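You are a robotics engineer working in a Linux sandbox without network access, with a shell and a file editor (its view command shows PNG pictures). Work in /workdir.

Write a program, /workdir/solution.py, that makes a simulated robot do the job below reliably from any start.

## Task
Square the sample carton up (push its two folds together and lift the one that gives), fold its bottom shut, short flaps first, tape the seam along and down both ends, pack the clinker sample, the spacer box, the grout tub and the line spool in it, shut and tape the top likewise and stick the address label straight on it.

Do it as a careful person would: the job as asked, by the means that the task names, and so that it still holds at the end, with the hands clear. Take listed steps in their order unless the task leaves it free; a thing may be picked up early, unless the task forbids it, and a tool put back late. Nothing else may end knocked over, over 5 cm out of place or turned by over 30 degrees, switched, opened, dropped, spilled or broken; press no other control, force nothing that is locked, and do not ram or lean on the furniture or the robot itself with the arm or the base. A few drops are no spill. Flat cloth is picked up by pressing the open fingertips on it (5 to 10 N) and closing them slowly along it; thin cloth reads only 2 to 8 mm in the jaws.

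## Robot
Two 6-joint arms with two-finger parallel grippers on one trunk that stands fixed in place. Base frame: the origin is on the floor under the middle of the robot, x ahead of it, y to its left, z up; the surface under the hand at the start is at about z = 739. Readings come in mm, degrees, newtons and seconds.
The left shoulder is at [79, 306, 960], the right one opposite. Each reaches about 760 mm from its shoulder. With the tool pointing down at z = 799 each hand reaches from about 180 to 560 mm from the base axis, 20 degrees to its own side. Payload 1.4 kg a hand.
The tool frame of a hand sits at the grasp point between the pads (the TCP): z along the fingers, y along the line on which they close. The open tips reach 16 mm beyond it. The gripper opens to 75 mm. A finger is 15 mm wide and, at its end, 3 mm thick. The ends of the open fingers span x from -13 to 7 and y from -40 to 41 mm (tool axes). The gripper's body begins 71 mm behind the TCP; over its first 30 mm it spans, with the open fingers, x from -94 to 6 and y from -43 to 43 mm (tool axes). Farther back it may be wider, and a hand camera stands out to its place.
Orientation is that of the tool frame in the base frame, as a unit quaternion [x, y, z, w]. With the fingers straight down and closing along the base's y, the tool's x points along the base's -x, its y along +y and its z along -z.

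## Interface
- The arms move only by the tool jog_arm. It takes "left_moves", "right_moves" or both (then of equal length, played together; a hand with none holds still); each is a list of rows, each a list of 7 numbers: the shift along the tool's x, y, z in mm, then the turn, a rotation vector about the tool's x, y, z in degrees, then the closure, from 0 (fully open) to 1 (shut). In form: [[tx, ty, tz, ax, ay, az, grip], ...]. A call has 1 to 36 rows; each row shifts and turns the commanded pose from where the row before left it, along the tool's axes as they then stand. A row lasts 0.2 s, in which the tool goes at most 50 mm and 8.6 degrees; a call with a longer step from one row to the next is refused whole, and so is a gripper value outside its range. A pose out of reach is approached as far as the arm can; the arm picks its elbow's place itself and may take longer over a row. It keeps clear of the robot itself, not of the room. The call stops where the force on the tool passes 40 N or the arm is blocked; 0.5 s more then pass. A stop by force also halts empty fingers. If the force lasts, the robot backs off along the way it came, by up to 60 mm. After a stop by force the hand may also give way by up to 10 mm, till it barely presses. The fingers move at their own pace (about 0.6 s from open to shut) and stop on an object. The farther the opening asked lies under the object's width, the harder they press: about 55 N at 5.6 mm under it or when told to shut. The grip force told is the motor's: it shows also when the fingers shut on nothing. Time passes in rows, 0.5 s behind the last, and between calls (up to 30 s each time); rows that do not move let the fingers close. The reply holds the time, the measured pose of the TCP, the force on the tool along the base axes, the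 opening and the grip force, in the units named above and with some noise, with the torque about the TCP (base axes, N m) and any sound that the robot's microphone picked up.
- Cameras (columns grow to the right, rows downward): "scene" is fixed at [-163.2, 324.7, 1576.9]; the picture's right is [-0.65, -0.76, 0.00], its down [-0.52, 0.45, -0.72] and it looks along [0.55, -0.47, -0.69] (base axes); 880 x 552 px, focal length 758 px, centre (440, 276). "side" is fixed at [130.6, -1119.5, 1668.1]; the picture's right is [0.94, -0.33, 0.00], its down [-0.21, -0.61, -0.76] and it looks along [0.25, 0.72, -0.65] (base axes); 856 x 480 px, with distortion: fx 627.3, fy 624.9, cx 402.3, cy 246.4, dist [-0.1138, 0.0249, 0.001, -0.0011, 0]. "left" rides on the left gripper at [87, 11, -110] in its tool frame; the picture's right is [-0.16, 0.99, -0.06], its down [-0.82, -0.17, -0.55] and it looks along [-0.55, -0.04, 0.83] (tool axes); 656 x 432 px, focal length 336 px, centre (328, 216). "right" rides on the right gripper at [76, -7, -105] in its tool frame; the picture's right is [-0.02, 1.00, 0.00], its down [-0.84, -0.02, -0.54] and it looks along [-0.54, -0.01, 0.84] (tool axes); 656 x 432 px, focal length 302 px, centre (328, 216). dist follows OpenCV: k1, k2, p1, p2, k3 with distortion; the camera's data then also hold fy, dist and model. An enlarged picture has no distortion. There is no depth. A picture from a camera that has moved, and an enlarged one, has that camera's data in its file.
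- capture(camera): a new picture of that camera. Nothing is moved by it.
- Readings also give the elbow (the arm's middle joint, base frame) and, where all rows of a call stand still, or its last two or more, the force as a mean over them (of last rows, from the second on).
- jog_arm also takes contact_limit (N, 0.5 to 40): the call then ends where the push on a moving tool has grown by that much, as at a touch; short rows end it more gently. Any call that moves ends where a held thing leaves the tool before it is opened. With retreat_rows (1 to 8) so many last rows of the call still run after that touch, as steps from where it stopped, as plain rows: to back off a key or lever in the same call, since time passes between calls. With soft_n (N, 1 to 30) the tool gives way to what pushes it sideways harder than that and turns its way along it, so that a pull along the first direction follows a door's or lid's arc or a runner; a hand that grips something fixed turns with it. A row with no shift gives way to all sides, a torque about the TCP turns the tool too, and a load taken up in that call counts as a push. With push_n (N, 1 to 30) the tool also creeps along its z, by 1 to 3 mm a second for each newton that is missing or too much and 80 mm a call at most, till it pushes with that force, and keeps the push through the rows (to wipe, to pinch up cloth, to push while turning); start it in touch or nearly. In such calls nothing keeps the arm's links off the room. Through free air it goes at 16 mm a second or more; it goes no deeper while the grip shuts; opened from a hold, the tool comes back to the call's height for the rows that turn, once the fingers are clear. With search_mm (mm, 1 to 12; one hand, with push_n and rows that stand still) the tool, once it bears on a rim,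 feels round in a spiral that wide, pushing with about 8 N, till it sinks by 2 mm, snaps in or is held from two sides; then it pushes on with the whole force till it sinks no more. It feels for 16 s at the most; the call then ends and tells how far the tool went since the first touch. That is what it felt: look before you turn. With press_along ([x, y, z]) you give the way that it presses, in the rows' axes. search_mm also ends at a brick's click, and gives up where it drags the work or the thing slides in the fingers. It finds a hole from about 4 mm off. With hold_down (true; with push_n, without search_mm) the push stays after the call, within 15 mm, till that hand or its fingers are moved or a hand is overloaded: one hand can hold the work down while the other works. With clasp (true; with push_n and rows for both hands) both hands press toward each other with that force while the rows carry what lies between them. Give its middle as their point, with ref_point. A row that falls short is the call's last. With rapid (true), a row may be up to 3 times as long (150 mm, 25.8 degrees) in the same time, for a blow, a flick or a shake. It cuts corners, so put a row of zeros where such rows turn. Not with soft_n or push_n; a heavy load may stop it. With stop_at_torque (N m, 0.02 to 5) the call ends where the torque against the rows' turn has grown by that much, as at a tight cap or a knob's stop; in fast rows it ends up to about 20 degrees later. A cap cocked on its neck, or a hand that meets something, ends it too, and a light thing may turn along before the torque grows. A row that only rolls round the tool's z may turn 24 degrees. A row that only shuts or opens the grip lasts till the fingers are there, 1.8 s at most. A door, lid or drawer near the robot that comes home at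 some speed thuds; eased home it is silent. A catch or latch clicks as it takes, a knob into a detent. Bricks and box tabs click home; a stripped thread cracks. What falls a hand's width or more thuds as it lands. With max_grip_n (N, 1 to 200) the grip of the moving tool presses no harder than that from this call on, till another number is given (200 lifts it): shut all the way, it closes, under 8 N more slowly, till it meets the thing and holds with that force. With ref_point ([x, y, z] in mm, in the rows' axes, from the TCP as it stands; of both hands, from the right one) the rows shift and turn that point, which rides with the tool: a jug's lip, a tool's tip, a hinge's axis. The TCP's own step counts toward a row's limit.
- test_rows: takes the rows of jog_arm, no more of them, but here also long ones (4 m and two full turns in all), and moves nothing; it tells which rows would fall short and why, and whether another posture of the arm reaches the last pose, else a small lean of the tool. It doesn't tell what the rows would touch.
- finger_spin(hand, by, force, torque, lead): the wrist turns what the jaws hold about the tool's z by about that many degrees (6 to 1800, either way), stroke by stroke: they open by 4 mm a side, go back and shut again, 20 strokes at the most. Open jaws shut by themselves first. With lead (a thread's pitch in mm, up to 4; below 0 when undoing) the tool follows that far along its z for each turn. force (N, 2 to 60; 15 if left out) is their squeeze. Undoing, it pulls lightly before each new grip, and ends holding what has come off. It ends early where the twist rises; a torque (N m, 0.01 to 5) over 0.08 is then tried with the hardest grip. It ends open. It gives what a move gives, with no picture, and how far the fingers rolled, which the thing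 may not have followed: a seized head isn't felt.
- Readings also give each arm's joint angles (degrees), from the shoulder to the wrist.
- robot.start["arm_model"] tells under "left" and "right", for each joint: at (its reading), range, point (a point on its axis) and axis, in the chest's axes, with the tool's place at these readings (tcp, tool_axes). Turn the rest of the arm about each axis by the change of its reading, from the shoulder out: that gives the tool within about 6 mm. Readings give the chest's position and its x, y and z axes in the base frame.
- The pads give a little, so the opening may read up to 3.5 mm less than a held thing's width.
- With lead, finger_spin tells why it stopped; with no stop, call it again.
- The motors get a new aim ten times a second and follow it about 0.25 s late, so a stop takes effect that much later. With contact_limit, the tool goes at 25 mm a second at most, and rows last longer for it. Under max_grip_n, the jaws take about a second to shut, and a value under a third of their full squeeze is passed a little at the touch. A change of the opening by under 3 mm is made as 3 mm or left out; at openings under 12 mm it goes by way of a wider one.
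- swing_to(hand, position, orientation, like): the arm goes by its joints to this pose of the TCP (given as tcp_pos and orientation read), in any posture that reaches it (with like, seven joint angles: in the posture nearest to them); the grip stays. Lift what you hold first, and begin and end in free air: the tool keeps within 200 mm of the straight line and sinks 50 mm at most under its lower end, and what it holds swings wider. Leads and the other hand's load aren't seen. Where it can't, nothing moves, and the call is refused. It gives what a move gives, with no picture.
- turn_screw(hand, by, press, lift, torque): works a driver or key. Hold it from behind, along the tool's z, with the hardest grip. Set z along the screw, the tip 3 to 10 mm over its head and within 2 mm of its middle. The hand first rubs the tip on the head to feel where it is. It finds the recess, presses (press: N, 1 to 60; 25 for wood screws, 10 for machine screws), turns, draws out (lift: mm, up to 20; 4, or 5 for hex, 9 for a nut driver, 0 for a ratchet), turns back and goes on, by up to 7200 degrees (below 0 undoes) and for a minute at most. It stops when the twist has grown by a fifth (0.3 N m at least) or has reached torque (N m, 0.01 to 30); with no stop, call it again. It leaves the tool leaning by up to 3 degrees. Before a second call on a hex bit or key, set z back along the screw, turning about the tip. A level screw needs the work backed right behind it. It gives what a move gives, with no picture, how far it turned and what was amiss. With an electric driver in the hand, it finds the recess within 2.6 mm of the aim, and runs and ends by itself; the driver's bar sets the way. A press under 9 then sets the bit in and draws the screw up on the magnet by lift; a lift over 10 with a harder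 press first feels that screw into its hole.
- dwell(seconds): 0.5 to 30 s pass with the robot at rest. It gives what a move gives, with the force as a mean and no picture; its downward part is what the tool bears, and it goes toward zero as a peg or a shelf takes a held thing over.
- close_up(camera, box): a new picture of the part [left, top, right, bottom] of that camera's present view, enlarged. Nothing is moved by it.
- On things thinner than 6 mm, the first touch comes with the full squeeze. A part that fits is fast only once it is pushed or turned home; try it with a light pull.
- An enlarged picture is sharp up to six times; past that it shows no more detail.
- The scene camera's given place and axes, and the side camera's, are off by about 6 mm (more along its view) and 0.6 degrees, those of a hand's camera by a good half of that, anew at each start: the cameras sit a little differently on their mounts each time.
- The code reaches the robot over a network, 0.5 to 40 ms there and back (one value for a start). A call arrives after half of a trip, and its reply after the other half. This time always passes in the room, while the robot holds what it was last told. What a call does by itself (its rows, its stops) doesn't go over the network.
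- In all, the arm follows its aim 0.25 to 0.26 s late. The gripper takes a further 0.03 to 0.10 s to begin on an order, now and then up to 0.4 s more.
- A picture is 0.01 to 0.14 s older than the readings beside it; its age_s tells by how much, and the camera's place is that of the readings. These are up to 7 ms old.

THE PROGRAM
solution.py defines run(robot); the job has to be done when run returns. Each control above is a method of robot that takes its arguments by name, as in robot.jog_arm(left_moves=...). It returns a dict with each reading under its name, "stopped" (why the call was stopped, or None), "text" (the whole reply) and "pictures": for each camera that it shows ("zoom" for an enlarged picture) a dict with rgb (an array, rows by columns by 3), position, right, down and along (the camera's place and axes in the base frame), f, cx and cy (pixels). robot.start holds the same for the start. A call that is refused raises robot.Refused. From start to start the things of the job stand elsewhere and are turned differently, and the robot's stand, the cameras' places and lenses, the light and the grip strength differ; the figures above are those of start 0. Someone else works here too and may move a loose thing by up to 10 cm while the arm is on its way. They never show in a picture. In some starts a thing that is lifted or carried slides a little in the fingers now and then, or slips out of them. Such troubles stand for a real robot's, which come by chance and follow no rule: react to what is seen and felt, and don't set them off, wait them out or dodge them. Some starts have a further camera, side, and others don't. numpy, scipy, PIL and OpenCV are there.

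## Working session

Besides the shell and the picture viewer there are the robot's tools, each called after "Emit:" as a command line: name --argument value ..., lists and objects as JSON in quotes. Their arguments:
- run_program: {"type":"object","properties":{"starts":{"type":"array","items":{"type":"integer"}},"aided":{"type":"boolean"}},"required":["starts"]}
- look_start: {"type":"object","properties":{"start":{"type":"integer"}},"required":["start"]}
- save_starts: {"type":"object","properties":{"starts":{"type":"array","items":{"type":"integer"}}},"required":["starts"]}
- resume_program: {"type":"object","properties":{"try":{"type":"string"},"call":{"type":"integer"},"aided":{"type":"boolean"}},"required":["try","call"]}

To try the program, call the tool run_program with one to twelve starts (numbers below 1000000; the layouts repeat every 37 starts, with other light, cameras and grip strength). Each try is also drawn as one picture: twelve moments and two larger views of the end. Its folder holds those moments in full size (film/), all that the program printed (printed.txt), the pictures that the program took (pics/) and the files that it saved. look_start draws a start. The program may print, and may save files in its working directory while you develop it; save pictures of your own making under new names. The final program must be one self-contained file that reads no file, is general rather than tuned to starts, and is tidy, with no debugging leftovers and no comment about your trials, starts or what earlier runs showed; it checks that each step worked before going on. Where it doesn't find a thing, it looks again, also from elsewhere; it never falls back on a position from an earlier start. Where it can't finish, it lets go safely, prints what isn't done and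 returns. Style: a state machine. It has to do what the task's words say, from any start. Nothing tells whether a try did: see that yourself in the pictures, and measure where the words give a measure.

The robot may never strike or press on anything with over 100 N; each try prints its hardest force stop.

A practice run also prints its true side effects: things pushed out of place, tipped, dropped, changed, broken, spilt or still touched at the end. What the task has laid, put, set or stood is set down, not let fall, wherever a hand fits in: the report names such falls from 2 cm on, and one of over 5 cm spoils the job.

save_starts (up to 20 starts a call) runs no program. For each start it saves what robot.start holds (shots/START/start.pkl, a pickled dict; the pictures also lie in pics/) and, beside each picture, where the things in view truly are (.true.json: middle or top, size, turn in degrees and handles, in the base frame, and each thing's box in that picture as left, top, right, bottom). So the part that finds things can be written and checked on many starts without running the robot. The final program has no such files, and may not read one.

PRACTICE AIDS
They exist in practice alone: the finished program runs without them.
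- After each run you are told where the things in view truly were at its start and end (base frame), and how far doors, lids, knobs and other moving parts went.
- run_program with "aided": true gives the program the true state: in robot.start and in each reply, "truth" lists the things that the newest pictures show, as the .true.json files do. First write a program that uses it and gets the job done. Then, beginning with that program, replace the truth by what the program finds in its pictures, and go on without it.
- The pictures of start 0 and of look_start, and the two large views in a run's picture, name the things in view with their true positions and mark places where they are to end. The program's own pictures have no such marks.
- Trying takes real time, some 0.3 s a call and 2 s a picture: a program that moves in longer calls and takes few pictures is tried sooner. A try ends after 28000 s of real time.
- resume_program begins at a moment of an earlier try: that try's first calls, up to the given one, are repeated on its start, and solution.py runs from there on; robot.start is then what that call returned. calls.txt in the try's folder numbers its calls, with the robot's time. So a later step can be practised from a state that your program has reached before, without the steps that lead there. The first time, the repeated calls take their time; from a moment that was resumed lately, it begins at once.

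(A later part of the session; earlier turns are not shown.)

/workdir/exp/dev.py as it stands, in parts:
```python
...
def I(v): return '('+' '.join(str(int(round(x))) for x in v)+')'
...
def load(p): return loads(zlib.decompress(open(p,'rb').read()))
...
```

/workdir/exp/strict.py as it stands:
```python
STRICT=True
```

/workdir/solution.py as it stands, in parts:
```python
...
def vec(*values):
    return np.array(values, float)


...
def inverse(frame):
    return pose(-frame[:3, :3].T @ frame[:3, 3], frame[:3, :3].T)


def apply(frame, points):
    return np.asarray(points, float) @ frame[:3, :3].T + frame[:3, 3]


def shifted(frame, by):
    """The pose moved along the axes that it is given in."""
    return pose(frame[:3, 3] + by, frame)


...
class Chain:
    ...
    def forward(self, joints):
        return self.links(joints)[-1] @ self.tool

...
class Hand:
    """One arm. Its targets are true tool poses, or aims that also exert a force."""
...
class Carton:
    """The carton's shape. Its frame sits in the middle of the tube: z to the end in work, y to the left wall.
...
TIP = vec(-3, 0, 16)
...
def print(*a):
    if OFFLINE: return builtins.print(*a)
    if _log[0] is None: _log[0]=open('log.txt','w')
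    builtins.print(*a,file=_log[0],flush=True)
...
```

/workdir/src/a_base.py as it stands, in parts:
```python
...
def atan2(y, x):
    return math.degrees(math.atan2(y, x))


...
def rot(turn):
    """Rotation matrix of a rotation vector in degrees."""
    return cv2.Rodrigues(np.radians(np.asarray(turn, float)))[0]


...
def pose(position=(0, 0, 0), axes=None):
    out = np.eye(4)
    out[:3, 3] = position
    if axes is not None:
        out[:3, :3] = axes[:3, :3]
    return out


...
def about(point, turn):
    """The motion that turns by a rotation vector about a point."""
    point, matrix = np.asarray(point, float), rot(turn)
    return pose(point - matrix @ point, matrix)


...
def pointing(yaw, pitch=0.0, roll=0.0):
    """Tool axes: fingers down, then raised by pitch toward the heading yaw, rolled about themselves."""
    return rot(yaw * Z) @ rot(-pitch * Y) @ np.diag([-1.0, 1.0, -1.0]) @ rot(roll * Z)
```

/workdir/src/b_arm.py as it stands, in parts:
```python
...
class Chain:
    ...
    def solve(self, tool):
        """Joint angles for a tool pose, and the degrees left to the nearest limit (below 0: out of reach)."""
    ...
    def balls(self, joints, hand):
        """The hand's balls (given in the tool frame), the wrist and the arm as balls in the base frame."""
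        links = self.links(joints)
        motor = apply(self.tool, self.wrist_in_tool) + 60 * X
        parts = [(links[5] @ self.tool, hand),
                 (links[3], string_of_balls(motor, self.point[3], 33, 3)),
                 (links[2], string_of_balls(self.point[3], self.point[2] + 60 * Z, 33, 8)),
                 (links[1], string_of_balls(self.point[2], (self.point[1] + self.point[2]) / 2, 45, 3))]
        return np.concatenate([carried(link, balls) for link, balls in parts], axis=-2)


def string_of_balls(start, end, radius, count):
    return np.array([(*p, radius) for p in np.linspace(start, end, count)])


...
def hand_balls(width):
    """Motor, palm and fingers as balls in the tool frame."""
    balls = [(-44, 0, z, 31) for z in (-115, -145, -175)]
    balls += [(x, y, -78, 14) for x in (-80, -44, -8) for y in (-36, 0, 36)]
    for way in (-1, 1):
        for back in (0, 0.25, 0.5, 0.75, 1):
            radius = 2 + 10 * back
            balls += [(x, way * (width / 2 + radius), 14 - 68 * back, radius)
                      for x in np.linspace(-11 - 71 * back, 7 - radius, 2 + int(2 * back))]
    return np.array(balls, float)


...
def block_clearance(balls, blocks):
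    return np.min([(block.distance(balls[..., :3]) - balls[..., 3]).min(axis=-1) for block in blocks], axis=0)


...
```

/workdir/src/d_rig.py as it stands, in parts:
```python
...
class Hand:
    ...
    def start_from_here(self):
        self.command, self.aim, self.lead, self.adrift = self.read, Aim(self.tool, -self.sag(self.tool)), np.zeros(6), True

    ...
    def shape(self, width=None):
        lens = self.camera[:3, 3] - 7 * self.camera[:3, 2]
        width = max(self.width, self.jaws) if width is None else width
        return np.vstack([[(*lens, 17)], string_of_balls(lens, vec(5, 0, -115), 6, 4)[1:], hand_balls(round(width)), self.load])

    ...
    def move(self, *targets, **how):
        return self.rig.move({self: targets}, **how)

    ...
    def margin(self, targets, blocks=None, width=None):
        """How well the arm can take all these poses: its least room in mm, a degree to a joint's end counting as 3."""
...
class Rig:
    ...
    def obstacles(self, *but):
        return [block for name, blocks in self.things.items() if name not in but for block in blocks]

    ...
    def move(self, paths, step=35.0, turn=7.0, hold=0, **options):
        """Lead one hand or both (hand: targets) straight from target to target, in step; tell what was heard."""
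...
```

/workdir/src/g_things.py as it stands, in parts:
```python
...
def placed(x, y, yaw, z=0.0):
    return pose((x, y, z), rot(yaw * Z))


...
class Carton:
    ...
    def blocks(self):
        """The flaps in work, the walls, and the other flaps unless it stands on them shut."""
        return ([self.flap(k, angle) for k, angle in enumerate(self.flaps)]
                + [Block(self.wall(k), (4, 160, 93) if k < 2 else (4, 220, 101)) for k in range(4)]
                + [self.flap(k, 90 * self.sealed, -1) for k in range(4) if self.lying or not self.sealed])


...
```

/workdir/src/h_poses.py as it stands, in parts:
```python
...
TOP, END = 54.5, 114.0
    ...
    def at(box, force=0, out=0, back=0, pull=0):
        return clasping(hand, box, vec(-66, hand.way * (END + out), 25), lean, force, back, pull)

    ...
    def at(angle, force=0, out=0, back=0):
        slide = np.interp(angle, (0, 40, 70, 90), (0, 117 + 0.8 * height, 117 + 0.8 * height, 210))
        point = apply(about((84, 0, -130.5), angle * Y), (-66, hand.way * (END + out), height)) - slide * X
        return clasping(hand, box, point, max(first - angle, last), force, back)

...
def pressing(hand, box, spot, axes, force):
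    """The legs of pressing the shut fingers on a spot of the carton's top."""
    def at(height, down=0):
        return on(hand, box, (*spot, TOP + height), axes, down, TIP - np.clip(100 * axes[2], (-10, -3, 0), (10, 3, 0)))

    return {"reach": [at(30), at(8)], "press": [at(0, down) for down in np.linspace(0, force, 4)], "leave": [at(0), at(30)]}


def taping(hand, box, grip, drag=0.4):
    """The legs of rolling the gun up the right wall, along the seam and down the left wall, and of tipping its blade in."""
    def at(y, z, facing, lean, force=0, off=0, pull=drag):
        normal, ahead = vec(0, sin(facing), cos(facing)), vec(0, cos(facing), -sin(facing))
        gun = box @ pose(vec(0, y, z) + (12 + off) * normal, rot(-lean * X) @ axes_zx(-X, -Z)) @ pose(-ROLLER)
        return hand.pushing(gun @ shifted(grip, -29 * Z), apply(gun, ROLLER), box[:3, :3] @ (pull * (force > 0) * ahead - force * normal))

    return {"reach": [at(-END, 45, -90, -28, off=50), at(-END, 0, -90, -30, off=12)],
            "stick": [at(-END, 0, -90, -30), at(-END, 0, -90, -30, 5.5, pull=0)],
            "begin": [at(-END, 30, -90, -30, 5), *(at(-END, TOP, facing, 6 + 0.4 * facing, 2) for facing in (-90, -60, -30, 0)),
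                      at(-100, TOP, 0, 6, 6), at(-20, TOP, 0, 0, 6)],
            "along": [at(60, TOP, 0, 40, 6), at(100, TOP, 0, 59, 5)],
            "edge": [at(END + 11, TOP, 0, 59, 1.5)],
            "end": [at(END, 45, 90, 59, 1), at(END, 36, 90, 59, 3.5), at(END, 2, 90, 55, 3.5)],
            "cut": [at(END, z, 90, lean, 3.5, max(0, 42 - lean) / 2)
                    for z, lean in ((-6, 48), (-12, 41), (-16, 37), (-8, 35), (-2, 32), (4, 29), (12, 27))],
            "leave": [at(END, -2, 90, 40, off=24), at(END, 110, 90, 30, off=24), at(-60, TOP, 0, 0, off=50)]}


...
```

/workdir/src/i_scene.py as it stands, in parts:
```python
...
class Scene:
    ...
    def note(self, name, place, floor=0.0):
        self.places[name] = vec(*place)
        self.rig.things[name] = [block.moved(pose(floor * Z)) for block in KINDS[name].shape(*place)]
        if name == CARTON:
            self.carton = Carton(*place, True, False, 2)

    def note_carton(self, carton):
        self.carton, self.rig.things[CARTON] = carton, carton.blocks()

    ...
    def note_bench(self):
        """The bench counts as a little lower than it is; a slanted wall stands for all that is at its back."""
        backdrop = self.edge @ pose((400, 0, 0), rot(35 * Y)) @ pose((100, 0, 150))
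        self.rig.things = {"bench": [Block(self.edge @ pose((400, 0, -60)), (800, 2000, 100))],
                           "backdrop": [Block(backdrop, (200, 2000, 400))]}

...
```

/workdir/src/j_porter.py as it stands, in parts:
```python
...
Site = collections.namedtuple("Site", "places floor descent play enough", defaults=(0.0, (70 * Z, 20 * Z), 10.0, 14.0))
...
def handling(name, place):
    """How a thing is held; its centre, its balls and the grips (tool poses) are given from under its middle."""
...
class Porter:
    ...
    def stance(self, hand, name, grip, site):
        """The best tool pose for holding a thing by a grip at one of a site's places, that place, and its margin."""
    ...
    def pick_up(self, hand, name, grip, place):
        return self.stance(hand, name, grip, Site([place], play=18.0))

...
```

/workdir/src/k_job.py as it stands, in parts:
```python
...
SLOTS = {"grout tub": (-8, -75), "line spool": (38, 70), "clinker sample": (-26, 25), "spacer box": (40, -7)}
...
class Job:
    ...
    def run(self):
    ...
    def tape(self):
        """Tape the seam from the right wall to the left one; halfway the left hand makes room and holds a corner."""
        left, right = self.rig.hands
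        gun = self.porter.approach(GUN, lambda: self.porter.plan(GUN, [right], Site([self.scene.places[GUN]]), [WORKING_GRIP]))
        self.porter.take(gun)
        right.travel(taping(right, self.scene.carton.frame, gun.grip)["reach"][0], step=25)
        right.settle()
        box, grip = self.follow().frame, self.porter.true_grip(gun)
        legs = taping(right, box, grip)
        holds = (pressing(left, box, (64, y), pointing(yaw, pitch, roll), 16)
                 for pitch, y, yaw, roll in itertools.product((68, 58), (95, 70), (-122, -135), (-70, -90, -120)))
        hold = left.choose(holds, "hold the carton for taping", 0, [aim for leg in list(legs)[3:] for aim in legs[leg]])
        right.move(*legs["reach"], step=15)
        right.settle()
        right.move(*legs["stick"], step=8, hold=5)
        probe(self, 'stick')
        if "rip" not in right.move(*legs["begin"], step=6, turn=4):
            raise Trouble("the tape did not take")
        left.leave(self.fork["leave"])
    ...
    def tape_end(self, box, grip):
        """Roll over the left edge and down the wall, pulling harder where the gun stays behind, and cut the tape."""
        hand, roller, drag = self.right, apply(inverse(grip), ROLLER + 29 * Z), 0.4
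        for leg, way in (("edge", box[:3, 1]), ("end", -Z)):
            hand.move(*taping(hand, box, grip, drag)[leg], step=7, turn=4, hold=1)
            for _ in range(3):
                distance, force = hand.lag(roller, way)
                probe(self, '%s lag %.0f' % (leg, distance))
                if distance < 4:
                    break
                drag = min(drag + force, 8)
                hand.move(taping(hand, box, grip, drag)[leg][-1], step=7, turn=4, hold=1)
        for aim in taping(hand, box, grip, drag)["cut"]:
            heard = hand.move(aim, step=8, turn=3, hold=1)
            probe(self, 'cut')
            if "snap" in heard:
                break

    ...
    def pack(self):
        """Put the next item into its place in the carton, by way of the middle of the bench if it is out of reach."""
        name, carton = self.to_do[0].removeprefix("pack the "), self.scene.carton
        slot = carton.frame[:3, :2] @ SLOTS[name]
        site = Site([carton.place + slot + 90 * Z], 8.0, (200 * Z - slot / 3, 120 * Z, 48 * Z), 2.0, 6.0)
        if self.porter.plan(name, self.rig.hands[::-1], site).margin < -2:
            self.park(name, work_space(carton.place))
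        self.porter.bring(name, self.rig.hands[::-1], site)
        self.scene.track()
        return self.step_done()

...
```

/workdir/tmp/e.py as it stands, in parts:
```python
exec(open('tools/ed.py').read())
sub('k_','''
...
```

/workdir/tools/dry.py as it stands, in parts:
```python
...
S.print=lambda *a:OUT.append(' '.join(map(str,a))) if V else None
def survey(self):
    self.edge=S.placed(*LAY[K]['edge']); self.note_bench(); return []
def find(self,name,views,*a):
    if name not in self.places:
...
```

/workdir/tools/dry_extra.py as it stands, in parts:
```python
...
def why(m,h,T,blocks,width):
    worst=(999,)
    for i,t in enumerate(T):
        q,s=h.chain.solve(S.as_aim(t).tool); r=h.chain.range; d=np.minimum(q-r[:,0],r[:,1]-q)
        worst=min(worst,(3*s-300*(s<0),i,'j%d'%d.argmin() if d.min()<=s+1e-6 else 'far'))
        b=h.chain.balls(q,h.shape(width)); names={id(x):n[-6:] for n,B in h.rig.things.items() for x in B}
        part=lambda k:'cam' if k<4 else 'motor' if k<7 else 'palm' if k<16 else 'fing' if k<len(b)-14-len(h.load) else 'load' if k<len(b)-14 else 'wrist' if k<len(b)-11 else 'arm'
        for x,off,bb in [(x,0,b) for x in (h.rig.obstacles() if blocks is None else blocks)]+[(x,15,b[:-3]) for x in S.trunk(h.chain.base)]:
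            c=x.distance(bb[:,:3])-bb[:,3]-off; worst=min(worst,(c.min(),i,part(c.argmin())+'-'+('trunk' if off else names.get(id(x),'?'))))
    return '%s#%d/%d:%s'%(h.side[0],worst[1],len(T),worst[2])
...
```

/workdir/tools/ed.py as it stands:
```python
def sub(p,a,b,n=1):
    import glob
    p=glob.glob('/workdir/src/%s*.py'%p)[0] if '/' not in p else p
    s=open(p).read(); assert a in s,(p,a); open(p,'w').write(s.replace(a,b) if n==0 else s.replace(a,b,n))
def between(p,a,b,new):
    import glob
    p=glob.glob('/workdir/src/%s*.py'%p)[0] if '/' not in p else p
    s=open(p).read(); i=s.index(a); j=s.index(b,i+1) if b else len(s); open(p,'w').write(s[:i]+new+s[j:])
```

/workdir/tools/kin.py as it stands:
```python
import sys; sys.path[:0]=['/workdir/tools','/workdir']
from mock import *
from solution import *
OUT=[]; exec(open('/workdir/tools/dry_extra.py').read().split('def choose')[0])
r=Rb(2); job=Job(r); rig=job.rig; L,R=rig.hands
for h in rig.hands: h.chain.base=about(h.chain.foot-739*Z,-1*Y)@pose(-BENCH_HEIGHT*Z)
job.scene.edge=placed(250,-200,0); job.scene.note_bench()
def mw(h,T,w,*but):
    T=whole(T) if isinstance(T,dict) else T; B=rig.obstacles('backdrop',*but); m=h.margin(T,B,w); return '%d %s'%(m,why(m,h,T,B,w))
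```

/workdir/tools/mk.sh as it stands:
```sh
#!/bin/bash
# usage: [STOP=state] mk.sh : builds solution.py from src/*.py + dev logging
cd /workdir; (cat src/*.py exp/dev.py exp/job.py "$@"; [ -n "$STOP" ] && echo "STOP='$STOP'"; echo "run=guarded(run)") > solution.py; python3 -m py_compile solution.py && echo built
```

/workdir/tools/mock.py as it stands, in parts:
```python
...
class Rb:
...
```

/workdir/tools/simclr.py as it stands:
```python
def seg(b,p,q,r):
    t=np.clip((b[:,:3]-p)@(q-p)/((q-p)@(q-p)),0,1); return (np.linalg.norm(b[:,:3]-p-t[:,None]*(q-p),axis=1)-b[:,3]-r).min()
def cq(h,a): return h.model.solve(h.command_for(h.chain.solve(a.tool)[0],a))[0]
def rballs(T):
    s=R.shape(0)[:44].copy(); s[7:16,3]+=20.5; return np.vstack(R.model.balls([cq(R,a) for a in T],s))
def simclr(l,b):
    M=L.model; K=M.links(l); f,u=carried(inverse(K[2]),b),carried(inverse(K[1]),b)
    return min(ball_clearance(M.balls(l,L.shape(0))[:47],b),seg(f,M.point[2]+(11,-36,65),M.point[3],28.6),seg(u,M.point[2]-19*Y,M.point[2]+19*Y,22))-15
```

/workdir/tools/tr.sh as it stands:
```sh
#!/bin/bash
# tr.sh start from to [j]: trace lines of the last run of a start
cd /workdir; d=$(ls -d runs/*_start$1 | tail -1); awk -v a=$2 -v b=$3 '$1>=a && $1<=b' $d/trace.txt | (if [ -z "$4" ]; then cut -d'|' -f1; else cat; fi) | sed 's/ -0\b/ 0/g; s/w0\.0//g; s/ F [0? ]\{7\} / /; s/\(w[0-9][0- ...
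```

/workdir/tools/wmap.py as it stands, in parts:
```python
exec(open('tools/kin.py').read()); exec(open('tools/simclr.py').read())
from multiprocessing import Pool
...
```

```bash
cd /workdir && tools/tr.sh 13 688 712 j | cut -c1-220; ls runs/083_start13/film
```

```text
691 <genexpr><take R(72 265 1)e(-1 1 0)f(-1 -1 2)w71 d(0 0 -2)(0 0 1) W91 F -1 ? 1 1  | (46 43 85 32 77 -47)(46 43 86 31 77 -48)
693 <genexpr><take R(72 265 -44)e(-1 1 0)f(0 -1 0)w71 d(0 0 -2)(0 0 1) W91 F -1 ? ? 1  | (46 48 88 24 77 -47)(46 48 88 24 77 -47)
695 <genexpr><grip R(72 264 -45)e(-1 0 -1)f(0 0 1)w54 d(0 0 -2)(0 0 1) W91 F -1 ? ? 1  | (46 48 88 24 77 -47)(46 48 88 24 77 -47)
697 <genexpr><take R(72 263 23)e(-1 -1 -3)f(0 0 -3)w54 d(0 0 -2)(0 0 1) W91 F -1 ? 1 1  | (46 41 83 36 77 -48)(46 39 82 36 77 -48)
699 <genexpr><travel R(-7 113 194)e(0 0 0)f(1 0 -3)w54 d(0 0 -2)(0 0 1) W91 F -1 0 1 1  | (26 19 77 73 99 69)(26 19 76 73 99 69)
701 <genexpr><travel R(-18 9 165)e(0 0 -1)f(-4 0 -5)w54 d(0 0 -2)(0 0 1) W91 F -1 0 1 1  | (16 29 70 79 110 74)(16 28 69 79 110 74)
703 <genexpr><put R(-28 16 85)e(0 -1 -1)f(3 0 -3)w54 d(0 0 -2)(0 0 1) W91 F -1 0 1 1  | (17 28 90 60 110 74)(17 27 89 60 110 75)
705 <genexpr><put R(-27 18 17)e(0 1 3)f(-2 -1 0)w54 d(0 0 -2)(0 0 1) W91 F -1 ? 1 1  | (17 33 99 46 109 75)(17 33 98 46 110 75)
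707 <genexpr><settle R(-28 18 16)e(-1 1 2)f(-1 0 2)w54 d(0 0 -2)(0 0 1) W91 F -1 ? 1 1  | (17 33 99 46 109 75)(17 33 98 46 110 75)
709 <genexpr><settle R(-29 18 15)e(-1 1 1)f(0 -1 2)w54 d(0 0 -2)(0 0 1) W91 F -1 ? 1 1  | (17 33 98 47 109 74)(17 34 98 46 110 75)
711 <genexpr><put R(-23 41 -2)e(4 22 33)f(-3 -1 22)w54 d(0 0 -2)(0 0 1) W91 F -9 ? 1 1  | (17 35 100 44 102 73)(17 39 102 37 110 75)
00_0s.png
01_39s.png
02_120s.png
03_193s.png
04_287s.png
05_386s.png
06_501s.png
07_603s.png
08_639s.png
09_687s.png
10_770s.png
11_889s.png
```

```bash
cd /workdir && grep -h '^SLOTS' runs/075_start13/solution.py; tools/tr.sh 14 738 752 j | cut -c1-200; tools/tr.sh 14 698 708 j | cut -c1-200; cat > tmp/h.py <<'E'
exec(open('tools/kin.py').read().replace('Rb(2)','Rb(13)'))
c=Carton(466,-220,31,False,True)
T=inverse(c.frame)@R.chain.forward(vec(17,33,98,47,109,74)); T=shifted(T,vec(-29,18,15)-apply(T,TIP))
print(np.round(T,2)); print('cam',R.camera[:3,3],apply(T,R.camera[:3,3]),'palm',apply(T,[(-94,43,-71),(-94,-43,-71)]))
print(Hand(None,'right',Rb(14).start).camera[:3,3])
E
python3 tmp/h.py
```

```text
SLOTS = {"grout tub": (-8, -75), "line spool": (38, 70), "clinker sample": (-26, 25), "spacer box": (40, -7)}
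738 <genexpr><travel R(-18 12 164)e(-1 3 1)f(0 1 -3)w49 d(-1 -3 -2)(0 0 0) W88 F -2 0 -1 -1  | (11 13 92 72 111 70)(10 13 90 72 111 69)
740 <genexpr><put R(-26 19 83)e(0 2 -1)f(0 -1 -1)w49 d(-1 -3 -2)(0 0 0) W88 F -2 0 -1 -1  | (12 14 109 54 111 71)(11 13 109 54 111 71)
742 <genexpr><settle R(-27 18 82)e(-1 1 -2)f(0 1 -3)w49 d(-1 -3 -2)(0 0 0) W88 F -2 0 -1 -1  | (11 14 109 54 111 71)(11 13 108 53 111 70)
744 <genexpr><settle R(-27 17 82)e(-1 0 -2)f(0 1 -2)w49 d(-1 -3 -2)(0 0 0) W88 F -2 0 -1 -1  | (11 14 109 54 110 70)(10 13 108 53 110 70)
746 <genexpr><put R(-27 18 14)e(-1 1 2)f(-1 -1 2)w49 d(-1 -3 -2)(0 0 0) W88 F -2 ? -1 -1  | (11 20 118 38 110 70)(11 20 118 37 110 70)
748 <genexpr><settle R(-27 18 14)e(-1 1 2)f(-2 0 2)w49 d(-1 -3 -2)(0 0 0) W88 F -2 ? -1 -1  | (11 20 118 38 110 70)(11 21 117 37 111 70)
750 <genexpr><settle R(-27 18 13)e(-1 1 1)f(-1 0 4)w49 d(-1 -3 -2)(0 0 0) W88 F -2 ? -1 -1  | (11 21 118 39 110 70)(11 21 117 37 111 70)
752 <genexpr><put R(-21 41 -3)e(4 22 34)f(-6 -1 30)w49 d(-1 -3 -2)(0 0 0) W88 F -8 ? -1 -1  | (11 22 119 35 102 69)(11 28 121 26 111 71)
698 <genexpr><put R(48 83 29)e(0 3 1)f(-1 0 2)w47 d(-1 -3 -2)(0 0 0) W88 F -1 ? -2 1  | (2 23 126 8 40 -61)(1 23 125 8 39 -61)
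700 <genexpr><settle R(47 83 26)e(-1 2 -2)f(-4 1 0)w47 d(-1 -3 -2)(0 0 0) W88 F -1 ? -2 1  | (1 24 125 9 40 -61)(1 24 124 9 39 -61)
702 <genexpr><settle R(48 81 26)e(-1 0 -2)f(0 0 0)w47 d(-1 -3 -2)(0 0 0) W88 F -1 ? -2 1  | (1 24 125 9 40 -61)(1 23 124 9 40 -61)
704 <genexpr><put R(48 79 -18)e(0 -1 1)f(0 -1 0)w47 d(-1 -2 -2)(0 0 0) W88 F -2 ? -2 1  | (1 31 128 -2 40 -61)(1 32 127 -2 40 -61)
706 <genexpr><put R(47 80 -20)e(-2 0 -1)f(2 -1 0)w47 d(-1 -1 -2)(0 0 0) W88 F -2 ? -2 1  | (1 32 128 -3 40 -61)(1 32 127 -2 40 -61)
708 <genexpr><grip R(46 80 -21)e(-2 -1 -1)f(-1 0 1)w58 d(-1 2 -2)(0 0 0) W88 F -2 ? -1 -1  | (1 32 128 -3 40 -61)(1 32 127 -2 40 -61)
[[ -0.    1.   -0.  -28.6]
 [  0.9   0.   -0.3  26.1]
 [ -0.3  -0.   -0.9  29.1]
 [  0.    0.    0.    1. ]]
cam [  85.5   -8.8 -105. ] [-36.6 141.5 100.1] palm [[ 19.7 -38.1 125.4]
 [-66.2 -39.7 128.9]]
[  87.   -14.8 -108.9]
```

```bash
cd /workdir && python3 - <<'E'
exec(open('tools/ed.py').read())
sub('d_',"string_of_balls(lens, vec(5, 0, -115), 6, 4)[1:]","string_of_balls(lens, vec(5, 0, -115), 7, 8)[2:]")
sub('/workdir/tools/dry_extra.py',"'cam' if k<4 else 'motor' if k<7 else 'palm' if k<16","'cam' if k<7 else 'motor' if k<10 else 'palm' if k<19")
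sub('/workdir/tools/simclr.py',"s=R.shape(0)[:44].copy(); s[7:16,3]","s=R.shape(0)[:47].copy(); s[10:19,3]")
sub('/workdir/tools/simclr.py',"L.shape(0))[:47]","L.shape(0))[:50]")
E
tools/mk.sh; cat > tools/pk.py <<'E'
exec(open('tools/kin.py').read())
SZ={'grout tub':(56,39),'line spool':(54,38),'clinker sample':(119,54,26),'spacer box':(83,50,36)}
def ev(W,slots,play,hands):
    c=Carton(*W,False,True); job.scene.note_bench(); job.scene.note_carton(c)
    for n,(x,y,*a) in slots.items():
        job.scene.places[n]=vec(0,0,0,*SZ[n]); slot=c.frame[:3,:2]@(x,y); site=Site([c.place+slot+(a[0] if a else 90)*Z],8.,(200*Z-slot/3,120*Z,48*Z),play,30.)
        how=handling(n,job.scene.places[n])
        for h in hands:
            o=[]
            for g in how.grips:
                t,_,m=job.porter.stance(h,n,g,site); T=[t,*(shifted(t,u) for u in site.descent)]; m=h.margin(T,rig.obstacles('backdrop',n),how.width+play)
                o.append((m,'%d:%d%s'%(round(atan2(g[0,2],-g[2,2])),m,why(m,h,T,rig.obstacles('backdrop',n),how.width+play).split(':')[1])))
            print(n[:5],h.side[0],*[s for m,s in sorted(o)[::-1][:7]])
        job.scene.note(n,(*site.places[0],*SZ[n]),8)
if __name__=='__main__': ev((470,-225,32),SLOTS,-6,[R,L])
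E
python3 tools/pk.py; python3 - <<'E'
import pickle,numpy as np
L=pickle.load(open('/workdir/tmp/lay.pkl','rb'))
for n in ('grout tub','line spool','clinker sample','spacer box'):
    a=np.array([L[k][n][3:] for k in range(37)]); print(n,a.min(0),a.max(0))
E
```

```text
built
grout r 55:12palm-carton -35:12palm-carton -30:9cam-carton 45:3fing-carton -25:0cam-carton -10:-3cam-carton 15:-3cam-carton
grout l -35:-128far 55:-129far -30:-139far -25:-151far 45:-152far -20:-163far -15:-175far
line  r -30:6cam-carton -35:3palm-ut tub 55:0fing-carton -25:0cam-carton 10:-3cam-carton 15:-3cam-carton 0:-3cam-carton
line  l -30:-8palm-carton -25:-9fing-carton 55:-11palm-carton 45:-12motor-carton -35:-14palm-carton -20:-100far 35:-100far
clink r 10:1fing-carton 15:0j3 -10:-2palm-carton 5:-3fing-carton 30:-4cam-carton 20:-4palm-carton 35:-6cam-carton
clink l 55:-26motor-carton 35:-105far 45:-130far 30:-134far 25:-155far -5:-157far -10:-157far
space r -5:3wrist-carton 5:2wrist-carton -10:1fing- spool -15:-2fing- spool 0:-3wrist-carton 20:-5wrist-carton 30:-5cam-carton
space l 55:-32motor-carton 45:-101far 35:-141far -35:-142j5 -20:-152far -25:-152far -30:-152j5
grout tub [50. 35.] [58. 41.]
line spool [48. 34.] [56. 39.]
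clinker sample [107.  48.  23.] [124.  56.  27.]
spacer box [74. 44. 32.] [86. 52. 37.]
```

```bash
cd /workdir && cat > tools/pmap.py <<'E'
exec(open('tools/kin.py').read())
from multiprocessing import Pool
c=Carton(470,-225,32,False,True); B=c.blocks(); R.camera[:3,3]=(87,-10,-105)
def slim(w): return np.vstack([R.shape(0)[:19]]+[string_of_balls(vec(a,k*(w/2+2),14),vec(b,k*(w/2+4),-54),3,n) for k in(-1,1) for a,b,n in((-11,-90,10),(4,3,5))])
def best(job_):
    x,y,z,yaws=job_; S_=slim(58); out=(-99,)
    for yaw,lean,tilt in itertools.product(yaws,range(-25,26,5),range(-50,56,5)):
        T=c.frame@placed(x,y,yaw,-46.5+z+abs(tilt)/9)@pose(axes=rot(lean*X)@pointing(0,tilt))
        qs=[R.chain.solve(shifted(T,u*Z)) for u in (0,60,120,190)]; sp=min(s for q,s in qs)
        if sp<4: continue
        m=block_clearance(R.chain.balls(np.array([q for q,s in qs]),S_),B).min()
        out=max(out,(m,yaw,lean,tilt))
    return '%3d'%out[0]+('%-15s'%I(out[1:]))
if __name__=='__main__':
  print(R.chain.wrist_in_tool,R.chain.range.T)
  with Pool() as p:
    for nm,z,yaws,xs,ys in (('clinker',24,(90,270),(-40,-20,0,20,40),(-40,-20,0,20,40)),('spacer',32,(90,270),(-40,0,40),(-60,-30,0,30,60)),('drum',34,range(0,360,15),(-42,0,42),(-74,-35,0,35,74))):
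        o=p.map(best,[(x,y,z,yaws) for x in xs for y in ys]); print(nm,ys)
        for i,x in enumerate(xs): print('%4d'%x,*o[i*len(ys):(i+1)*len(ys)])
E
timeout 550 python3 tools/pmap.py; nproc
```

```text
[ -44.     0.  -166.3] [[-148.  -88.    2.  -88.    2. -118.]
 [ 173.  118.  175.   88.  178.  118.]]
clinker (-40, -20, 0, 20, 40)
 -40   3(270 -10 25)      1(90 10 -10)       1(90 10 -10)      -2(90 5 5)         -3(270 -5 0)     
 -20   5(90 0 -25)        8(90 0 -15)        9(90 0 -5)         3(90 0 10)         0(90 -5 20)     
   0   5(90 -15 -25)     11(90 -10 -15)      9(90 -10 -5)       3(90 -5 10)        0(90 -15 20)    
  20   5(90 -20 -25)     11(90 -15 -15)      9(90 -20 -5)       3(90 -10 10)       3(90 -10 25)    
  40   3(270 10 25)       3(270 15 10)       2(90 -20 -5)       3(90 -15 10)       2(90 -20 25)    
spacer (-60, -30, 0, 30, 60)
 -40   2(270 -10 35)      0(90 10 -15)      -3(90 5 0)         -3(270 -5 5)       -3(270 -5 15)    
   0  12(270 5 40)        8(90 -10 -20)      9(90 -15 -5)       4(90 -15 15)      -2(270 10 -25)   
  40   4(270 25 55)       3(270 10 15)       3(90 -15 -5)       3(90 -15 15)      -2(270 25 -25)   
drum (-74, -35, 0, 35, 74)
 -42   0(75 -5 -40)       0(75 0 -25)        0(75 5 -5)        -2(345 -10 5)      -2(120 -25 -50)  
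   0  15(270 5 50)       10(90 -10 -20)      9(90 -15 -5)       5(60 0 30)         2(60 10 45)     
  42   3(255 25 40)       2(240 25 10)       3(240 10 -5)       3(240 5 -20)       3(240 -5 -35)   
2
```

```bash
cd /workdir && grep -E ' put |PACK' runs/075_start13/log.txt; grep -E '<put|<grip' runs/075_start13/trace.txt | awk '$1>690 && $1<900' | grep -B2 '<grip R(-\?[0-9]\{1,2\} -\?[0-9]\{1,2\} ' | sed 's/<genexpr>//; s/W9.*|//' | cut -c1-130; ls old/ tmp/*.png | head -50 | tr '\n' ' '
```

```text
627 PACK
  put grout tub m6 (-12 -74 -30) yaw 30
675 PACK
  put line spool m6 (37 72 -28) yaw 46
731 PACK
  put clinker sample m1 (-30 29 -36) yaw 0
787 PACK
833 PACK
  put spacer box m0 (42 -6 -30) yaw 0
885 PACK
tmp/k0.png tmp/k1.png tmp/k10.png tmp/k11.png tmp/k12.png tmp/k13.png tmp/k14.png tmp/k15.png tmp/k16.png tmp/k17.png tmp/k18.png tmp/k19.png tmp/k2.png tmp/k20.png tmp/k21.png tmp/k23.png tmp/k24.png tmp/k25.png tmp/k26.png tmp/k29.png tmp/k3.png tmp/k30.png tmp/k31.png tmp/k32.png tmp/k33.png tmp/k34.png tmp/k36.png tmp/k4.png tmp/k5.png tmp/k6.png tmp/k7.png tmp/k8.png tmp/k9.png tmp/m.png  old/: exp exp2 sol_e28.py src 
```

```bash
cd /workdir
awk '$1>640 && $1<885' runs/075_start13/trace.txt | grep -E 'R\(-?[0-9]{1,2} -?[0-9]{1,2} ' | sed 's/<genexpr>//; s/W9[0-9]//' | cut -c1-150 | grep -v settle
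```

```text
649 travel<put R(-2 -62 178)e(-1 2 -4)f(4 1 -1)w54.2 d(1 0 -2)(0 0 1)  F -0 0 1 1  | (19 14 100 35 138 53)(18 13 100 35 138 53)
651 put<bring R(-6 -88 99)e(-2 1 -3)f(1 0 0)w54.2 d(1 0 -2)(0 0 1)  F -0 0 1 1  | (15 19 113 13 136 48)(15 19 113 13 136 47)
657 put<bring R(-7 -88 26)e(-3 1 -4)f(0 -1 0)w54.2 d(1 0 -2)(0 0 1)  F ? 0 1 1  | (15 28 119 -2 136 48)(15 28 119 -3 136 47)
663 put<bring R(-5 -88 -18)e(-1 1 0)f(0 0 1)w54.2 d(1 0 -2)(0 0 1)  F ? 0 1 1  | (15 36 121 -12 136 48)(15 36 120 -12 136 48)
665 put<bring R(-6 -89 -19)e(-2 0 -1)f(0 0 2)w54.2 d(1 0 -2)(0 0 1)  F ? 0 1 1  | (15 36 121 -12 136 48)(15 37 121 -12 136 48)
667 grip<put R(-6 -88 -19)e(-2 1 -1)f(0 0 1)w65.2 d(-2 0 -2)(0 0 1)  F ? 0 1 1  | (15 36 121 -12 136 48)(15 37 121 -12 136 48)
669 put<bring R(-4 -62 178)e(-2 3 -4)f(0 0 -1)w65.2 d(-3 0 -2)(0 0 1)  F -0 0 1 1  | (19 13 101 34 138 53)(19 13 99 35 138 53)
705 travel<put R(29 53 172)e(-1 2 -4)f(2 -1 0)w54.0 d(0 0 -2)(0 0 0)  F -0 0 1 1  | (0 24 89 58 54 93)(0 24 88 59 53 93)
707 put<bring R(42 77 93)e(-1 2 -2)f(0 -1 -1)w54.0 d(0 0 -2)(0 0 0)  F -0 0 1 1  | (4 29 101 38 54 97)(4 29 101 38 54 98)
713 put<bring R(41 76 19)e(-2 1 -4)f(-1 0 0)w54.0 d(0 0 -2)(0 0 0)  F -0 ? 1 1  | (4 37 107 24 55 98)(4 37 106 25 54 98)
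719 put<bring R(40 76 -27)e(-2 1 -2)f(0 0 1)w54.0 d(0 0 -2)(0 0 0)  F -0 ? 1 1  | (4 44 108 16 54 98)(4 44 107 16 54 97)
721 put<bring R(40 76 -28)e(-3 0 -3)f(-1 0 1)w54.0 d(0 0 -2)(0 0 0)  F -0 ? 1 1  | (4 44 108 16 54 98)(4 45 107 16 54 97)
723 grip<put R(40 76 -28)e(-3 1 -3)f(0 0 1)w65.0 d(0 0 -2)(0 0 0)  F -0 ? 1 1  | (4 44 108 16 54 98)(4 45 107 16 54 97)
725 put<bring R(28 53 172)e(-1 1 -3)f(0 1 -1)w65.0 d(0 0 -2)(0 0 0)  F -0 0 1 1  | (0 24 89 58 54 93)(0 24 88 59 54 92)
761 travel<put R(-19 24 160)e(-1 1 -2)f(3 -1 -1)w52.8 d(0 0 -2)(0 0 0)  F -0 0 1 1  | (13 27 73 82 74 -106)(13 27 71 82 74 -106)
763 put<bring R(-26 33 80)e(0 1 -2)f(1 0 -2)w52.8 d(0 0 -2)(0 0 0)  F -0 0 1 1  | (14 27 92 63 74 -105)(14 26 91 63 74 -105)
769 put<bring R(-28 33 7)e(-2 1 -3)f(-1 0 -3)w52.8 d(0 0 -2)(0 0 0)  F -0 ? 1 1  | (14 32 101 48 74 -105)(14 32 100 49 74 -105)
775 put<bring R(-28 33 -40)e(-2 1 -2)f(1 0 1)w52.8 d(0 0 -3)(0 0 0)  F -0 ? 1 ?  | (14 38 104 39 74 -105)(14 38 103 40 74 -105)
777 put<bring R(-27 34 -40)e(-1 2 -2)f(1 0 1)w52.8 d(0 0 -3)(0 0 0)  F -0 ? 1 ?  | (14 38 104 39 74 -105)(14 39 104 40 74 -105)
779 grip<put R(-27 33 -41)e(-1 1 -4)f(0 0 1)w63.6 d(-4 0 -3)(0 0 1)  F -0 ? 1 ?  | (14 38 104 39 74 -105)(14 39 104 40 74 -105)
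781 put<bring R(-18 25 159)e(-1 2 -4)f(-1 0 -2)w63.8 d(-4 0 -2)(0 0 1)  F -0 0 0 1  | (13 27 73 81 74 -106)(13 28 72 82 74 -106)
863 travel<put R(30 -2 168)e(-1 1 -2)f(1 1 0)w45.2 d(0 0 -2)(0 0 0)  F -0 0 0 1  | (18 19 87 57 91 -100)(18 19 86 57 92 -101)
865 put<bring R(44 -3 89)e(0 2 -1)f(-3 0 -1)w45.2 d(0 0 -2)(0 0 0)  F -0 0 0 1  | (19 25 97 40 91 -100)(18 25 96 40 92 -100)
871 put<bring R(44 -6 17)e(-1 0 -1)f(0 1 2)w45.2 d(0 0 -3)(0 0 0)  F ? 0 ? 1  | (18 31 105 26 91 -100)(18 32 104 26 92 -100)
873 put<bring R(43 -5 -31)e(-1 0 -1)f(0 0 0)w45.2 d(0 0 -3)(0 0 0)  F ? 0 ? 1  | (18 38 108 17 91 -100)(18 38 107 17 92 -100)
875 put<bring R(42 -5 -33)e(-2 0 -3)f(-2 1 1)w45.2 d(0 0 -3)(0 0 0)  F ? 0 ? 1  | (18 38 107 17 91 -100)(18 38 107 17 91 -100)
877 grip<put R(43 -5 -32)e(-1 0 -3)f(1 0 0)w56.0 d(0 0 -3)(0 0 0)  F ? 0 ? 1  | (18 38 108 17 91 -100)(18 38 107 17 91 -100)
879 put<bring R(29 -2 167)e(-1 1 -3)f(-1 1 0)w56.0 d(0 0 -2)(0 0 0)  F -0 0 0 1  | (18 19 87 57 91 -100)(18 19 86 57 91 -101)
```

```bash
cd /workdir && python3 - <<'E'
exec(open('tools/ed.py').read())
sub('b_',"for y in (-36, 0, 36)]","for y in (-32, 0, 32)]")
sub('b_',"string_of_balls(motor, self.point[3], 33, 3)","string_of_balls(motor, self.point[3], 30, 3)")
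E
tools/mk.sh; cat > tmp/h.py <<'E'
__name__='x'; exec(open('tools/pk.py').read())
ev((470,-225,32),SLOTS,-10,[R]); print()
ev((470,-225,32),{"grout tub": (-12, -74), "line spool": (40, 72), "clinker sample": (-26, 22), "spacer box": (38, -8)},-10,[R]); print()
ev((470,-225,32),{"clinker sample": (-26, 22), "spacer box": (38, -8),"grout tub": (-12, -74), "line spool": (40, 72)},-10,[R]); print()
ev((470,-225,32),{"grout tub": (38, -72), "line spool": (0, 74), "clinker sample": (-26, -22), "spacer box": (38, 6)},-10,[R]); print()
ev((470,-225,32),{"grout tub": (-22, -74), "line spool": (0, 74), "spacer box": (-28, 4), "clinker sample": (39, -20)},-10,[R]); print()
E
timeout 500 python3 tmp/h.py | sed 's/-carton//g'
```

```text
built
grout r 55:15fing -35:11wrist -30:9cam 45:3fing -25:0cam -10:-3cam 15:-3cam
line  r -30:6motor -35:3palm-ut tub 55:1fing -25:0cam 0:-3cam 10:-4palm 25:-4cam
clink r 10:1fing -10:1palm 15:0j3 20:-3cam 5:-3fing 30:-4cam 35:-6cam
space r -5:6wrist 5:2fing-ut tub -10:1fing- spool 0:-1wrist 20:-3cam -15:-3fing- spool 10:-5cam

grout r -35:13cam 55:12wrist -30:10cam 45:4fing -20:-1cam -25:-2cam -15:-2cam
line  r -30:6cam -35:5palm-ut tub 55:0fing -25:-2cam 0:-3cam 15:-3cam -20:-3cam
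clink r 10:4fing 15:0j3 -10:0wrist 5:0fing 25:-3cam -5:-5cam 0:-6fing
space r -5:6fing-sample -10:3wrist 5:2fing-ut tub -15:0wrist 0:-2fing-ut tub 20:-4cam 10:-4cam

clink r 10:4fing 15:0j3 -10:0wrist 5:0fing 25:-3cam -5:-5cam 0:-6fing
space r 0:7fing -5:6fing-sample 5:4cam -10:3wrist -15:0wrist 20:-4cam 10:-4cam
grout r 45:4fing -15:-3cam 0:-4cam 5:-4cam 10:-4cam -5:-4cam 15:-4cam
line  r 0:-3cam 15:-3cam 5:-3cam -20:-3fing-er box -15:-3fing-er box 45:-5cam -5:-5fing-er box

grout r 55:9fing 45:6fing -15:-4cam 25:-5palm -10:-6cam 35:-6cam 5:-7cam
line  r 55:0motor -35:0wrist -30:-2cam 20:-2cam -10:-3cam 10:-3cam 0:-3cam
clink r 10:4fing 15:1cam -10:0fing- spool 5:0fing -15:-2fing- spool -20:-5fing- spool -5:-5cam
space r -5:6fing-sample 5:1wrist 0:0cam 20:-4palm 30:-5cam 35:-6cam 10:-6cam

grout r -35:11fing 55:11fing 45:4fing -30:1cam -25:-2cam 5:-2cam -15:-2cam
line  r -35:0wrist -30:-2cam 20:-2cam -10:-3cam 10:-3cam 0:-3cam -5:-4cam
space r 0:3fing- spool -5:0fing- spool 5:0cam -10:-1fing- spool 30:-4cam 20:-5cam 25:-7cam
clink r 10:0fing-ut tub 15:-1wrist -5:-3cam 5:-4fing-ut tub 0:-5fing-ut tub 20:-8cam 45:-8cam
```

```bash
cd /workdir && python3 - <<'E'
exec(open('tools/ed.py').read())
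sub('k_','''{"grout tub": (-8, -75), "line spool": (38, 70), "clinker sample": (-26, 25), "spacer box": (40, -7)}''','''{"grout tub": (-12, -74), "line spool": (40, 72), "clinker sample": (-26, 22), "spacer box": (38, -8)}''')
sub('k_',"48 * Z), 2.0, 6.0)","48 * Z), -10.0, 6.0)")
sub('k_',"site).margin < -2:","site).margin < 1:")
sub('j_p',"play=18.0","play=10.0")
sub('k_',"""holds = (pressing(left, box, (64, y), pointing(yaw, pitch, roll), 16)
                 for pitch, y, yaw, roll in itertools.product((68, 58), (95, 70), (-122, -135), (-70, -90, -120)))""",
"""holds = (pressing(left, box, (62, y), pointing(yaw, pitch, roll), 16)
                 for pitch, y, yaw, roll in itertools.product((68, 58), (72, 84, 95), (-122, -135), (-70, -90, -120)))""")
sub('h_','''"end": [at(END, 45, 90, 59, 1), at(END, 36, 90, 59, 3.5), at(END, 2, 90, 55, 3.5)],''','''"end": [at(END, 45, 90, 59, 1), at(END, 40, 90, 59, 5), at(END, 2, 90, 57, 5)],''')
sub('k_',"hand.move(*taping(hand, box, grip, drag)[leg], step=7, turn=4, hold=1)","hand.move(*taping(hand, box, grip, drag)[leg], step=5, turn=4, hold=1)")
sub('/workdir/tools/dry.py',"def survey(self):\n","def survey(self):\n    for h in self.rig.hands: h.chain.base=S.about(h.chain.foot-739*S.Z,-1*S.Y)@S.pose(-739*S.Z); h.start_from_here()\n")
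E
tools/mk.sh exp/strict.py; timeout 300 python3 tools/dry.py 3 4 13 14 23 1 | cut -c1-200
```

```text
built
3 n181 21s W3 (-28 -8 8) [6] R:box sq 0/35/-48 0/16/-12 R:gun [tip the carton -100 l#7/16:far] FAIL tip_over: no room
4 n102 11s W4 (67 -16 -8) R:gun sq 0/35/-36 0/16/0 [keep the long  -113 r#1/10:far] FAIL fold_long: no room
13 n447 36s W0 sq 0/35/0 0/16/-36 R:gun R:gun R:tub R:spo [4] R:sam L:box [4] R:box R:gun R:gun
14 n173 10s W3 sq 0/35/0 0/16/-24 R:gun R:gun [tip the carton -100 l#7/16:far] FAIL tip_over: no room
23 n484 42s W1 sq 0/35/0 0/16/0 R:gun R:gun R:gun R:tub L:spo [5] R:spo [2] R:sam L:box [2] R:box R:gun R:gun
1 n109 13s W4 sq 0/35/12 0/16/-36 R:gun R:gun [keep the long  -113 r#1/10:far] FAIL fold_long: no room
```

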